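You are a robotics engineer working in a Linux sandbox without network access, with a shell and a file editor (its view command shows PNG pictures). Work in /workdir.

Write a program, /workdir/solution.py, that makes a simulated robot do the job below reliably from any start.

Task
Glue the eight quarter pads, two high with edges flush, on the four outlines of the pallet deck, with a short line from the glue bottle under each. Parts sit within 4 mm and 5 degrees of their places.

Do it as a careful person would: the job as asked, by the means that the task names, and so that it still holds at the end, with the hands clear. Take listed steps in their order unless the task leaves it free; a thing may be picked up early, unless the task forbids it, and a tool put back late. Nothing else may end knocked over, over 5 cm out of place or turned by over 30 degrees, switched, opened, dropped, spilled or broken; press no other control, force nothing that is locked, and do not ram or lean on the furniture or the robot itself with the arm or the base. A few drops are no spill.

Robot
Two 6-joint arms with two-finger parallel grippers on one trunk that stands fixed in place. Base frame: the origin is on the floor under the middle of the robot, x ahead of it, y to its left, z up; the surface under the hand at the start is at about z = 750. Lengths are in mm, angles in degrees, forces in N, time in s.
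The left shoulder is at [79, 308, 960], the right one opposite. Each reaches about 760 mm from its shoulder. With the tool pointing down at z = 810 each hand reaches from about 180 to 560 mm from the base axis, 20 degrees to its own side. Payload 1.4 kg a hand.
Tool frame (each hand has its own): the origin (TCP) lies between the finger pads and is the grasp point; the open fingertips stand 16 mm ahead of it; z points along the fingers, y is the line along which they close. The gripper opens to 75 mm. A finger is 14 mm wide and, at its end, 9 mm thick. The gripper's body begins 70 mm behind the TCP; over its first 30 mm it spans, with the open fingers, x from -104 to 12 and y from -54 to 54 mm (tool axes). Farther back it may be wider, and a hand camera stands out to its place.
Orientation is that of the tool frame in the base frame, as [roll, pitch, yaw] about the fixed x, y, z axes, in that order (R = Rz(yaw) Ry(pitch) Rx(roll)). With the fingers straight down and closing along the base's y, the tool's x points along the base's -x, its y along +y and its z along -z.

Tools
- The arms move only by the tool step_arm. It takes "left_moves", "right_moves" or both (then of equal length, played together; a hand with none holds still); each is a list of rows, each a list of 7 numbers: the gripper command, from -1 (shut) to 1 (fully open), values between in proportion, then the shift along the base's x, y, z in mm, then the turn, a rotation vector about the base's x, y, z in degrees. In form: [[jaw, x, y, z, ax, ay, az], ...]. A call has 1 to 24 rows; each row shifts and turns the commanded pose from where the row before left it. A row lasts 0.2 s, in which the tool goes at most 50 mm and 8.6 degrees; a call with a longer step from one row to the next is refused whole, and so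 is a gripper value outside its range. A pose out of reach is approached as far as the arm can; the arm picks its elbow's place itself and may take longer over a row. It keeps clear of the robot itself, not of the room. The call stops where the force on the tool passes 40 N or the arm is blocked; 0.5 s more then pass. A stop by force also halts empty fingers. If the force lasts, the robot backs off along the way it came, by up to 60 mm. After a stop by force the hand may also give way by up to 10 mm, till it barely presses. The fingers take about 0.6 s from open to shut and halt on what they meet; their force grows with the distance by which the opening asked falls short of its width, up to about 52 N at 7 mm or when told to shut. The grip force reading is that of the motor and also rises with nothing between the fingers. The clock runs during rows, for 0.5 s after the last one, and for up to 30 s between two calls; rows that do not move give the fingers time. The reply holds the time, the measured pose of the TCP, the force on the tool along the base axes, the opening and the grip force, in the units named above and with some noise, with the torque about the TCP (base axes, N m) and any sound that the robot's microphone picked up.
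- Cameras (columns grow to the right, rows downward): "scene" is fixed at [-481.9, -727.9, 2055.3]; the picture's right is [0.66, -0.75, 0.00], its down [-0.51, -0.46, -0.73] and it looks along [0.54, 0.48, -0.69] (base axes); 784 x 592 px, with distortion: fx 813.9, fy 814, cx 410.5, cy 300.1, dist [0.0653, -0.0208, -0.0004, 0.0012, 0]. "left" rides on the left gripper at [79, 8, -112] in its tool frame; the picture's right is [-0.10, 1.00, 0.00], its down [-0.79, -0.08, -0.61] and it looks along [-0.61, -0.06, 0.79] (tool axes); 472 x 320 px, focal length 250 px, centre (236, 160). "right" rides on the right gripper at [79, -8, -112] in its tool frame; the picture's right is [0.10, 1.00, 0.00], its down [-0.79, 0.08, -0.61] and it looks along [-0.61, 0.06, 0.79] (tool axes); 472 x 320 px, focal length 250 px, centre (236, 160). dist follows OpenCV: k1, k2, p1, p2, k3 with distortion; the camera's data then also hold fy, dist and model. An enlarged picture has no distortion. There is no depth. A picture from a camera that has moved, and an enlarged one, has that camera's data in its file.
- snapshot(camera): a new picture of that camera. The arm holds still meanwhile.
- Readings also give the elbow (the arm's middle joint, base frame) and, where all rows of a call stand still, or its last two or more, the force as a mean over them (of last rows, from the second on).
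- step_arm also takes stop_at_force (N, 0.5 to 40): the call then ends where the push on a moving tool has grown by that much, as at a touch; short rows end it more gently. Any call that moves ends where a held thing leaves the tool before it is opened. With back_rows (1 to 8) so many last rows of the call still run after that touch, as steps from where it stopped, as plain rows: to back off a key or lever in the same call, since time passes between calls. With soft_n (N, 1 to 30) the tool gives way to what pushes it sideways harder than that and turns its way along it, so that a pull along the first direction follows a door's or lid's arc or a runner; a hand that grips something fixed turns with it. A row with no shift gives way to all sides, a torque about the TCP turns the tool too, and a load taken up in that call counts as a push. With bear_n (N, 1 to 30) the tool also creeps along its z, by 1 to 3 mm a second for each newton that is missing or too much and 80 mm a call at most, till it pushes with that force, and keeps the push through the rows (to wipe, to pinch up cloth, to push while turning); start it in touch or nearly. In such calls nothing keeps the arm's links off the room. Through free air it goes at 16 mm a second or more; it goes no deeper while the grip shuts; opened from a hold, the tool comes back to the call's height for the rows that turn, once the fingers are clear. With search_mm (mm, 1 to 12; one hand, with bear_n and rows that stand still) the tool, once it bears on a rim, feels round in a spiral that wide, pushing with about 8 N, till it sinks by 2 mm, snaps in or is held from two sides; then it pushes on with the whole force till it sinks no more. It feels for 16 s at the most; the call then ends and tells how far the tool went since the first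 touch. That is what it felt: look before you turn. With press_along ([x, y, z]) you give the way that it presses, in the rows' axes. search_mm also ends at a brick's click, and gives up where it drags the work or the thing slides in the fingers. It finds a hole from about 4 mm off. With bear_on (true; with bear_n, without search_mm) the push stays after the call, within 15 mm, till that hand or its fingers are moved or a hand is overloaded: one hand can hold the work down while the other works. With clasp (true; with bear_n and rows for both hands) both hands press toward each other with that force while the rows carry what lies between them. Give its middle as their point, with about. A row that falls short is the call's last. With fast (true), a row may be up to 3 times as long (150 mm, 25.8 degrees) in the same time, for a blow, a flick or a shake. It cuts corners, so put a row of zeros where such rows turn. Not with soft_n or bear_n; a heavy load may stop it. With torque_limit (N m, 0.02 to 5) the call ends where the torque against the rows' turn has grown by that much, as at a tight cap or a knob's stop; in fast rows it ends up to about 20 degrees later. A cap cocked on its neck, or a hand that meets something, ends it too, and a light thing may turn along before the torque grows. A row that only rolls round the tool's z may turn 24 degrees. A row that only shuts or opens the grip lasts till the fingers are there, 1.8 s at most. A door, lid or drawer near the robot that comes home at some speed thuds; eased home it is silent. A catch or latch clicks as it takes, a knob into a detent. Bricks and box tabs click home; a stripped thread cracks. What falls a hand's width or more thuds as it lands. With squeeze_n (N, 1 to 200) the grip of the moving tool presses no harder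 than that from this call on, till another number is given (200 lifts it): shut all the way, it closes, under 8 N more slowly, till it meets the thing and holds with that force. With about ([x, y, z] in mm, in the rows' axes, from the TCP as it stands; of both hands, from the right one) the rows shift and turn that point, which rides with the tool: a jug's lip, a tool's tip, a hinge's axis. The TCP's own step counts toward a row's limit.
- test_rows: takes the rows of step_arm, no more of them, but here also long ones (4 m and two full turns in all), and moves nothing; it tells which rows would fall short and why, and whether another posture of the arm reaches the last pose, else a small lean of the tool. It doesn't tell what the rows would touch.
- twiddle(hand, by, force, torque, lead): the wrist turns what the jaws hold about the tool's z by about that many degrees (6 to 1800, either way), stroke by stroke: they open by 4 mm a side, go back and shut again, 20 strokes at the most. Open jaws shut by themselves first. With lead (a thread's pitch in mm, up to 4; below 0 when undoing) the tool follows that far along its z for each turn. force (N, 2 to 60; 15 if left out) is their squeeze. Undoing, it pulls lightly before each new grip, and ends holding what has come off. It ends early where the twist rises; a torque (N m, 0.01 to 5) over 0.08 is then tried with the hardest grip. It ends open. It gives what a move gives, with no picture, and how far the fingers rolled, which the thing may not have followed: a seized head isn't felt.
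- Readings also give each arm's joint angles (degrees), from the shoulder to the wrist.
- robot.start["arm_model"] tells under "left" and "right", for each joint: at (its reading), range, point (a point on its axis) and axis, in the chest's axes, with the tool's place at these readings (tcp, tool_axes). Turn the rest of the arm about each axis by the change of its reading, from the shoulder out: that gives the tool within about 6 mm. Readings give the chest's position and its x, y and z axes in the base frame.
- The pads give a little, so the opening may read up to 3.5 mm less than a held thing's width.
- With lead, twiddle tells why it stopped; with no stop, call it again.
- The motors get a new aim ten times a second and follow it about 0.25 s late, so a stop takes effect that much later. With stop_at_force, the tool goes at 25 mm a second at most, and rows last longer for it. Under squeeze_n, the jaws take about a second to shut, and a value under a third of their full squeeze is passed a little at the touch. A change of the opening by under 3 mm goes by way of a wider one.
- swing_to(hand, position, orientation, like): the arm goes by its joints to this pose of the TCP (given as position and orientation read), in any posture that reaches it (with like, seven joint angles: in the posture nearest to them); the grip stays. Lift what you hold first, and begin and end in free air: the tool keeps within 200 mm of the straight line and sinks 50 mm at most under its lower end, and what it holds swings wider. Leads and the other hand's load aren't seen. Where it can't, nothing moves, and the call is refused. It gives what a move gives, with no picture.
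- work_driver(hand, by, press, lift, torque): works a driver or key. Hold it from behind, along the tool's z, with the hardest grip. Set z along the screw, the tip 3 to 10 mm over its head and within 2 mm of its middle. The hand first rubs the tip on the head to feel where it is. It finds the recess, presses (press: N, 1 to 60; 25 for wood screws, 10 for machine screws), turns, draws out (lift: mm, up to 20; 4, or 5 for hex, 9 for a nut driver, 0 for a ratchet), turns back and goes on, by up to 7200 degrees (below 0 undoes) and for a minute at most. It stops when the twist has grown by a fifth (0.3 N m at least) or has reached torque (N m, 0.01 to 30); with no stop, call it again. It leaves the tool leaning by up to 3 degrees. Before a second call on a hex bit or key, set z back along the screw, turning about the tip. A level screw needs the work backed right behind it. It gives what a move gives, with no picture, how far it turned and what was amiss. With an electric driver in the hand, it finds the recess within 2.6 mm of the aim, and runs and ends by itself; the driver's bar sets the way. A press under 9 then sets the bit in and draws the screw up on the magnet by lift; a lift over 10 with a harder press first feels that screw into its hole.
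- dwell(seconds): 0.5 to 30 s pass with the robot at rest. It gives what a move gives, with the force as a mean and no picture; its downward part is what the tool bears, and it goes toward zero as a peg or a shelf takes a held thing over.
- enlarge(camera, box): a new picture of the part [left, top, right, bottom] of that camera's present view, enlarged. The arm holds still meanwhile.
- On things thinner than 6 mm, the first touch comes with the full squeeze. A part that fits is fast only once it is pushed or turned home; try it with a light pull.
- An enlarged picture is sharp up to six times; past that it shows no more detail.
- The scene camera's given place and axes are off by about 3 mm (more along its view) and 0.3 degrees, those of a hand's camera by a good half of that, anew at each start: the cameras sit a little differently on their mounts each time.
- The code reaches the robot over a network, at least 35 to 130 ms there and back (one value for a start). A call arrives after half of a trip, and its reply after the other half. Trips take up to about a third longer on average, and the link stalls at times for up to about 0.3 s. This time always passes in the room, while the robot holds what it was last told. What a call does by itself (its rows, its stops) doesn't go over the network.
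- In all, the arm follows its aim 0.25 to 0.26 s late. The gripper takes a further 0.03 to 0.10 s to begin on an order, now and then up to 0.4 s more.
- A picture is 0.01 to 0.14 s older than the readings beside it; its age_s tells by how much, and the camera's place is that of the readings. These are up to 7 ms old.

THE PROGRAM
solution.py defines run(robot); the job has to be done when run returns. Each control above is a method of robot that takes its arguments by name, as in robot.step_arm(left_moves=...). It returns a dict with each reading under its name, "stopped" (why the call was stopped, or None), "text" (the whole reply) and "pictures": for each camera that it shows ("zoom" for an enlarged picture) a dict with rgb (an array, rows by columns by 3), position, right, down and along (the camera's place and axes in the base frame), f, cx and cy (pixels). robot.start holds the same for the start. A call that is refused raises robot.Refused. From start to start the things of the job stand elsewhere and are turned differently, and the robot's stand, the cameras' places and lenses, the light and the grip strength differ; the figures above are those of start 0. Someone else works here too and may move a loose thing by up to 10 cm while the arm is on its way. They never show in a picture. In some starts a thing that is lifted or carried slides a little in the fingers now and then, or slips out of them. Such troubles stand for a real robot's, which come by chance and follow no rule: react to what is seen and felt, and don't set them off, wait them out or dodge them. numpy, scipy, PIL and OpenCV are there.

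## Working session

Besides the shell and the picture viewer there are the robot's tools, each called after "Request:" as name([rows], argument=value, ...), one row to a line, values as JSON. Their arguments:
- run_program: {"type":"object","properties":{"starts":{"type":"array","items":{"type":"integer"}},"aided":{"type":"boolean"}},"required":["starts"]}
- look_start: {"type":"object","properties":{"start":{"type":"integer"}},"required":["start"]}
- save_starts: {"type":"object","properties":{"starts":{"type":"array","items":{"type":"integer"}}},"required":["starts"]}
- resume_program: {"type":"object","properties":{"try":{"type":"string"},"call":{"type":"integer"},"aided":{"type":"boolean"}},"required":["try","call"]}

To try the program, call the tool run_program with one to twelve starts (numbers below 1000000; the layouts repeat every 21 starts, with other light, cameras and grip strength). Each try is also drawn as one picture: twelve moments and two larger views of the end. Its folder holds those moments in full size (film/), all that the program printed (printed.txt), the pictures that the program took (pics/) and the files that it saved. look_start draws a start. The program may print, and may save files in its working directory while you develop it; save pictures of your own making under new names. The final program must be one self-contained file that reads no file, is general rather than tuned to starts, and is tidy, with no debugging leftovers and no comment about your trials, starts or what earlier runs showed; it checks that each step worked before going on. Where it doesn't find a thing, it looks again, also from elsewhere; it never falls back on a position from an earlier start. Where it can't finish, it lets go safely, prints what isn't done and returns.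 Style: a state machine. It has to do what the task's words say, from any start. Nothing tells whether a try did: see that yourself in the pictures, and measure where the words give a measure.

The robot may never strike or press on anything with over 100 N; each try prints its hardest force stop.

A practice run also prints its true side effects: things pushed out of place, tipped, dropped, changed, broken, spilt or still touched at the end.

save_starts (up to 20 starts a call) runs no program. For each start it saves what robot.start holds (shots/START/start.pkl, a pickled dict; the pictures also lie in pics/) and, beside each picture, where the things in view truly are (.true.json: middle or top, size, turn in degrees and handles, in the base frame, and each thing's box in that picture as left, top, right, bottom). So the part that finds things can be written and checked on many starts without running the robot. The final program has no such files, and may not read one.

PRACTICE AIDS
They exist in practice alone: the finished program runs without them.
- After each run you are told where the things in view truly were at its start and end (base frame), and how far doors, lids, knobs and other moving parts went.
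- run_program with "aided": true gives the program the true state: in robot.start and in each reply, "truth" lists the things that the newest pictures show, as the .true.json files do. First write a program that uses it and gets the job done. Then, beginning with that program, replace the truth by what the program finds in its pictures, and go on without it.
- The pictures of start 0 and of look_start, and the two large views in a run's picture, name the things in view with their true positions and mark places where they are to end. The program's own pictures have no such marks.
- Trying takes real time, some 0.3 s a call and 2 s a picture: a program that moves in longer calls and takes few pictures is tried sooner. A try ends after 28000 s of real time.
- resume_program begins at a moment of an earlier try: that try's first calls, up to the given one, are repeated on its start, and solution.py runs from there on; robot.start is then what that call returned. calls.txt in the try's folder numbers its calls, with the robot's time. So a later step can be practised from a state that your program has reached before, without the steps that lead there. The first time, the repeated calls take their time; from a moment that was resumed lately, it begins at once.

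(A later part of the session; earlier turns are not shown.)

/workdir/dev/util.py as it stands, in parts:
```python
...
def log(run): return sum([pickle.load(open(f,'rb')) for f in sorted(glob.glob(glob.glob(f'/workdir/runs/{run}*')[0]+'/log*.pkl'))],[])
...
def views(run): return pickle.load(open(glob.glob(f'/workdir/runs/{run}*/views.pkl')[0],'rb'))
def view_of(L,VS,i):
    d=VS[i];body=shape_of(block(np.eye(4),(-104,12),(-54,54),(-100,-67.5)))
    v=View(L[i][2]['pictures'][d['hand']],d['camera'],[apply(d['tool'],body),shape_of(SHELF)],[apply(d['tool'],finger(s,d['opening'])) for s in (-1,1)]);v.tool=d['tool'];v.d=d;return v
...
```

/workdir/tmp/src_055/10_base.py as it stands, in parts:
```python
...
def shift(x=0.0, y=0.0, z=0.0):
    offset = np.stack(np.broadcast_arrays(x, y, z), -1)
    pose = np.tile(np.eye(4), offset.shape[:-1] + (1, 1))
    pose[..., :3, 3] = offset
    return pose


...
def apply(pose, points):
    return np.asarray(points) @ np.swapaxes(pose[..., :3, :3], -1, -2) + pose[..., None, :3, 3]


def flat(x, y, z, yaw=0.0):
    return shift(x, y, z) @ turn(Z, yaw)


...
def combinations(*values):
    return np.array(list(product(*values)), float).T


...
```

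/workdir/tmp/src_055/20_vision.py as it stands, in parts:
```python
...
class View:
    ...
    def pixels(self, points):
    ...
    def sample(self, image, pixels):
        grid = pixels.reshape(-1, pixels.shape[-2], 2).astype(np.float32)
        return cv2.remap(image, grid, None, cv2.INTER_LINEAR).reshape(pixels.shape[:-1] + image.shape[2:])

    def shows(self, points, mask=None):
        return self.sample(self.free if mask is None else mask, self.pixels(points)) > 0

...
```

View /workdir/tmp/m.png

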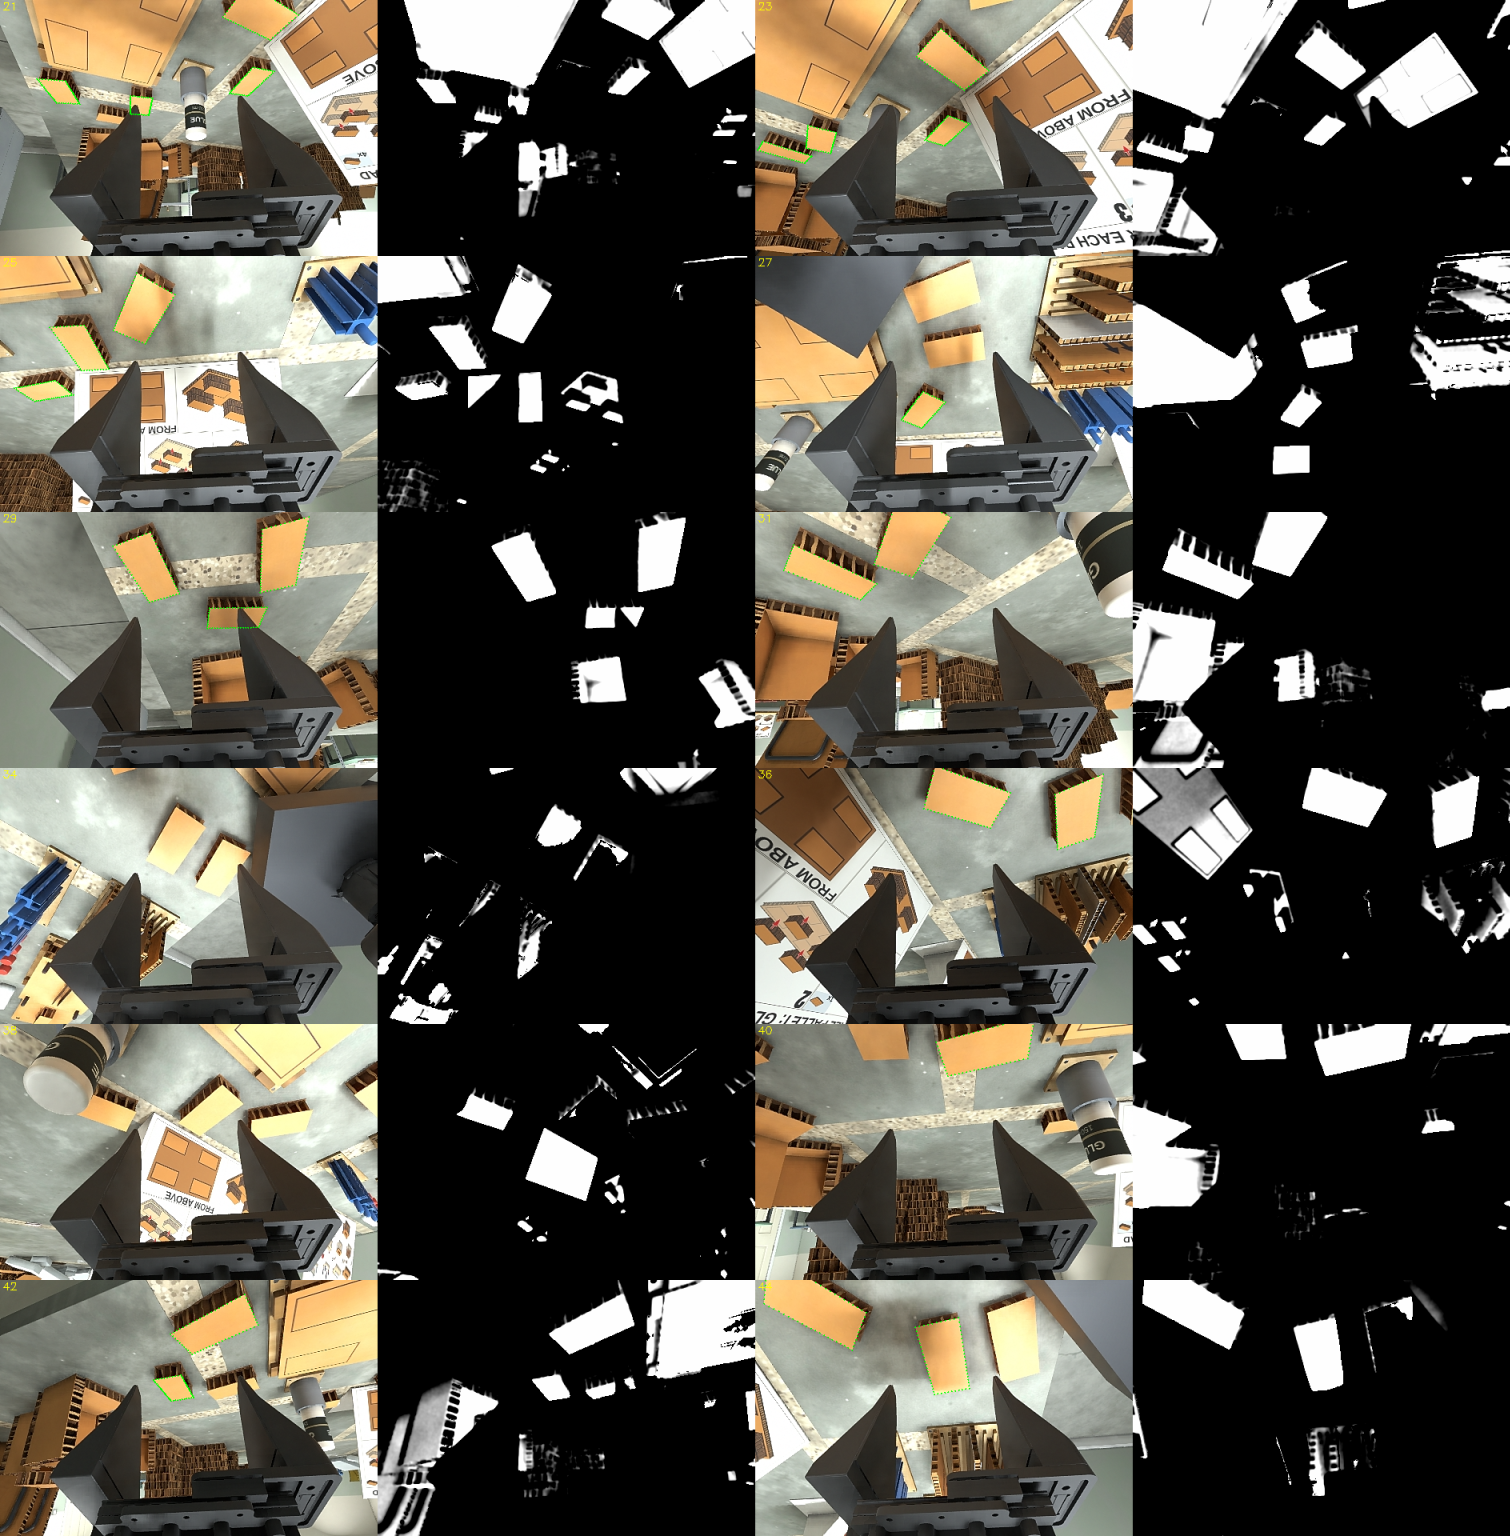

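```bash
cd /workdir/dev; cat > t71.py <<'EOF'
from util import *
run='055_start133';L=log(run);VS=views(run)
P=[flat(x,y,780,a) for x,y,a in ((422,112,148),(48,481,149),(593,127,-141),(104,554,-39),(553,241,-36),(260,598,7),(560,526,-37),(385,554,-138))]
for i in [i for i in sorted(VS) if 20<=i<=55]:
    v=view_of(L,VS,i);o=[]
    for p in P:
        pts=apply(shift(-4,4)@p,combinations((-25,0,25),(-8,8),[0]).T)
        if v.shows(pts).all(): o.append(np.median(v.sample(v.rgb,v.pixels(pts)),0).round().astype(int).tolist())
    print(i,o)
v=view_of(L,VS,38);r=v.rgb
for n,(x,y) in dict(bench=(60,150),bench2=(330,150),tape=(165,120),white=(200,200),deck=(350,40),deck2=(380,20),card=(230,170)).items(): print(n,r[y-1:y+2,x-1:x+2].mean((0,1)).round())
print(r.max((0,1)),np.bincount(r[...,0].astype(int).ravel())[235:])
EOF
timeout 200 python t71.py
```

```text
21 [[254, 203, 125], [254, 208, 132], [249, 184, 107]]
23 [[239, 175, 102], [254, 190, 111], [249, 183, 109], [234, 170, 101]]
25 [[254, 195, 116], [254, 221, 144], [255, 214, 133]]
27 [[254, 244, 170], [234, 171, 101], [255, 200, 121]]
29 [[246, 183, 108], [251, 187, 109]]
31 [[255, 198, 117], [243, 178, 106]]
34 [[255, 255, 201], [255, 227, 155]]
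36 [[254, 206, 134], [252, 191, 117]]
38 [[254, 189, 129], [255, 247, 168]]
40 [[254, 193, 110], [251, 206, 133]]
42 [[255, 192, 112], [255, 199, 119], [213, 207, 147]]
44 [[255, 255, 200], [250, 188, 114], [255, 192, 112]]
47 [[255, 234, 161], [226, 166, 98]]
49 [[255, 237, 169], [255, 238, 172], [255, 225, 156], [182, 129, 74]]
51 [[255, 255, 199], [255, 253, 178]]
53 [[255, 255, 255]]
55 [[241, 179, 106], [250, 184, 109]]
bench [168. 176. 165.]
bench2 [152. 149. 137.]
tape [186. 173. 133.]
white [209. 186. 161.]
deck [255. 252. 176.]
deck2 [255. 255. 178.]
card [212. 151.  93.]
[255. 255. 255.] [  397   311   278   270   258   256   235   243   217   303   292   360   472   470   457   399   395   571  1281  4159 19195]
```

```bash
cd /workdir/dev; cat sightdbg.py; cat land_lib.py; cat land_collect.py
```

```text
from util import *
def bench_at(run,i,ST=None):
    ST=ST or states(run);k=max(k for k in ST if k<i);J=load_state(ST[k][1]);return J,ST[k][0]
def draw_fit(v,b,spot,deck,hidden,doubts,sc=3,box=None,t=''):
    rec=[];tk=job.track
    def tr(view,pose,model,*a):
        f=tk(view,pose,model,*a);rec.append((f,model));return f
    job.track=tr;r=b.sight(v,spot,deck,hidden,doubts);job.track=tk
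    f,model=rec[int(np.argmax([f.found*(1-.03*k)-2*k for k,(f,_) in enumerate(rec)]))]
    im=cv2.resize(bgr(v),None,fx=sc,fy=sc,interpolation=cv2.INTER_CUBIC)
    for e in model(f.pose):
        c={'faint_edge':(255,0,0),'cardboard_edge':(0,255,0),'printed_line':(0,255,255)}.get(e.respond.__name__,(255,0,255))
        for u in v.pixels(apply(f.pose,e.points)) if len(e.points) else []: cv2.circle(im,(int(((u[0]+.5)*sc-.5)*16),int(((u[1]+.5)*sc-.5)*16)),22,c,-1,cv2.LINE_AA,4)
    if box: im=im[int(box[1]*sc):int(box[3]*sc),int(box[0]*sc):int(box[2]*sc)].copy()
    e=None if r is None else untwist(inv(b.deck@spot.place)@r@spot.place).round(1)
    cv2.putText(im,f'{t} {e} {f.found}/{f.shown}',(3,14),0,.5,(0,255,255));return im
if __name__=='__main__':
    run=sys.argv[1];L=log(run);VS=views(run);ims=[];ST=states(run)
    for i in map(int,sys.argv[2:]):
        J,name=bench_at(run,i,ST);v=view_of(L,VS,i);b=J.bench
        hid=[shape_of(Solid(v.tool@v.d['in_hand'],PAD+1))] if v.d['in_hand'] is not None else []
        ims.append(draw_fit(v,b,J.task.spot,b.deck,hid,(LEVEL,ROUGH),2,(130,0,472,260),i))
    show(ims,2)
import os;os.environ['OMP_NUM_THREADS']=os.environ['OPENBLAS_NUM_THREADS']='1'
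from sightdbg import *
import multiprocessing as mp
cv2.setNumThreads(1)
D=pickle.load(open('/workdir/tmp/%s.pkl'%os.environ.get('SET','land'),'rb'))
def prep(o):
    out=[]
    for i,pic,d in o['views']:
        if d['in_hand'] is None: break
        v=mkview(i,pic,d);v.hid=[shape_of(Solid(follow_slide(v,v.tool@d['in_hand']),PAD+1))];v.i=i;out.append(v)
    return out
def seq(o,vs,upto=None):
    "deck offsets at the spot along one landing"
    J=load_state(o['blob']);b=J.bench;spot=J.task.spot;deck=b.deck;res=[]
    for k,v in enumerate(vs):
        doubts=(LEVEL,ROUGH) if k==0 else (KNOWN,LEVEL)
        if upto==k: return v,b,spot,deck,v.hid,doubts
        rec=[];tk=job.track
        def tr(*a): rec.append(tk(*a));return rec[-1]
        job.track=tr;r=b.sight(v,spot,deck,v.hid,doubts);job.track=tk
        if r is not None: deck=r
        f=max(rec,key=lambda f:f.found)
        res.append([*untwist(inv(b.deck@spot.place)@deck@spot.place),f.found,f.shown,r is not None])
    return np.array(res)
def _one(k):
    vs=prep(D[k]);out={}
    for n,setup in _V.items(): setup();out[n]=seq(D[k],vs)
    return out
def compare(V,which=None):
    global _V;_V=V;which=list(range(len(D))) if which is None else which
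    with mp.Pool(2) as p: rs=p.map(_one,which,8)
    which=[k for k,r in zip(which,rs) if len(r[list(V)[0]])];rs=[r for r in rs if len(r[list(V)[0]])]
    R={n:[r[n] for r in rs] for n in V};pickle.dump((which,R),open('/workdir/tmp/R.pkl','wb'));ref=np.array([x[-1,:2] for x in R[list(V)[0]]])
    for n,r in R.items():
        last=np.array([x[-1] for x in r]);d=last[:,:2]-ref
        print(n,'found %.3f'%(last[:,6].sum()/last[:,7].sum()),'fail',sum((x[:,8]==0).sum() for x in r),'sd',last[:,:3].std(0),'mean d',d.mean(0),'diff>0.8:',' '.join(f'{which[k]}:{d[k].round(1)}' for k in np.flatnonzero(np.abs(d).max(1)>0.8)))

def tpose(t):
    return flat(*t['centre'],t['yaw'])
def true_errors(o):
    "the laid pad's true offset from its place, in the frame of the goal"
    J=load_state(o['blob']);b=J.bench;T=[t if isinstance(t,list) else t['things'] for t in o['truth']+o['later'] if t]
    n=len(o['views']);goal=b.deck@J.task.goal
    decks=[t for x in T[n-1:]+T[:n][::-1] for t in x if t['name']=='pallet deck'];d=decks[0]
    deck=flat(*d['centre'],d['yaw'] if abs((d['yaw']-heading(b.deck[:3,0])+180)%360-180)<90 else d['yaw']+180)
    slope=np.degrees(np.arcsin(b.deck[2,1]));deck=deck@turn(X,slope if slope>2 else 0)@shift(z=7.5)
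    pads=[np.array(t['centre']) for x in T[n:] for t in x if t['name']=='quarter pad'];p=min(pads,key=lambda p:norm(p-goal[:3,3]))
    return apply(inv(deck@J.task.goal),[p])[0]
from util import *
import os
out=[]
for D in sorted(sum([glob.glob(f'/workdir/runs/{r}_*') for r in sys.argv[2:]],[])):
    run=os.path.basename(D)
    if not os.path.exists(D+'/views.pkl'): continue
    L=sum([pickle.load(open(f,'rb')) for f in sorted(glob.glob(D+'/log*.pkl'))],[]);VS=pickle.load(open(D+'/views.pkl','rb'));ST=pickle.load(open(D+'/states.pkl','rb'))
    ks=sorted(ST);cur=None;gauge=None
    for k,k2 in zip(ks,ks[1:]+[10**9]):
        name=ST[k][0];vs=[(i,L[i][2]['pictures'][VS[i]['hand']],VS[i]) for i in sorted(VS) if k<i<=k2]
        if name=='gauge_pad': gauge=vs
        if name=='bring_pad': cur=dict(run=run,blob=ST[k][1],gauge=gauge,views=vs,check=[],laid=None);out.append(cur)
        elif name=='lower_pad' and cur: cur['views']+=vs
        elif name=='check_pad' and cur: cur['check']=vs;cur['after']=ST[k][1];cur['truth']=[L[i][2].get('truth') for i,_,_ in cur['views']+vs];cur['later']=[x[2].get('truth') for x in L[k2:] if x[0]=='snapshot'][:12];cur=None
pickle.dump(out,open(f'/workdir/tmp/{sys.argv[1]}.pkl','wb'));print(len(out),sum(len(o['views']) for o in out))
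```

```bash
cd /workdir/dev; timeout 200 python sightdbg.py 055_start134 345 347 361 367
```

```text
(no output)
```

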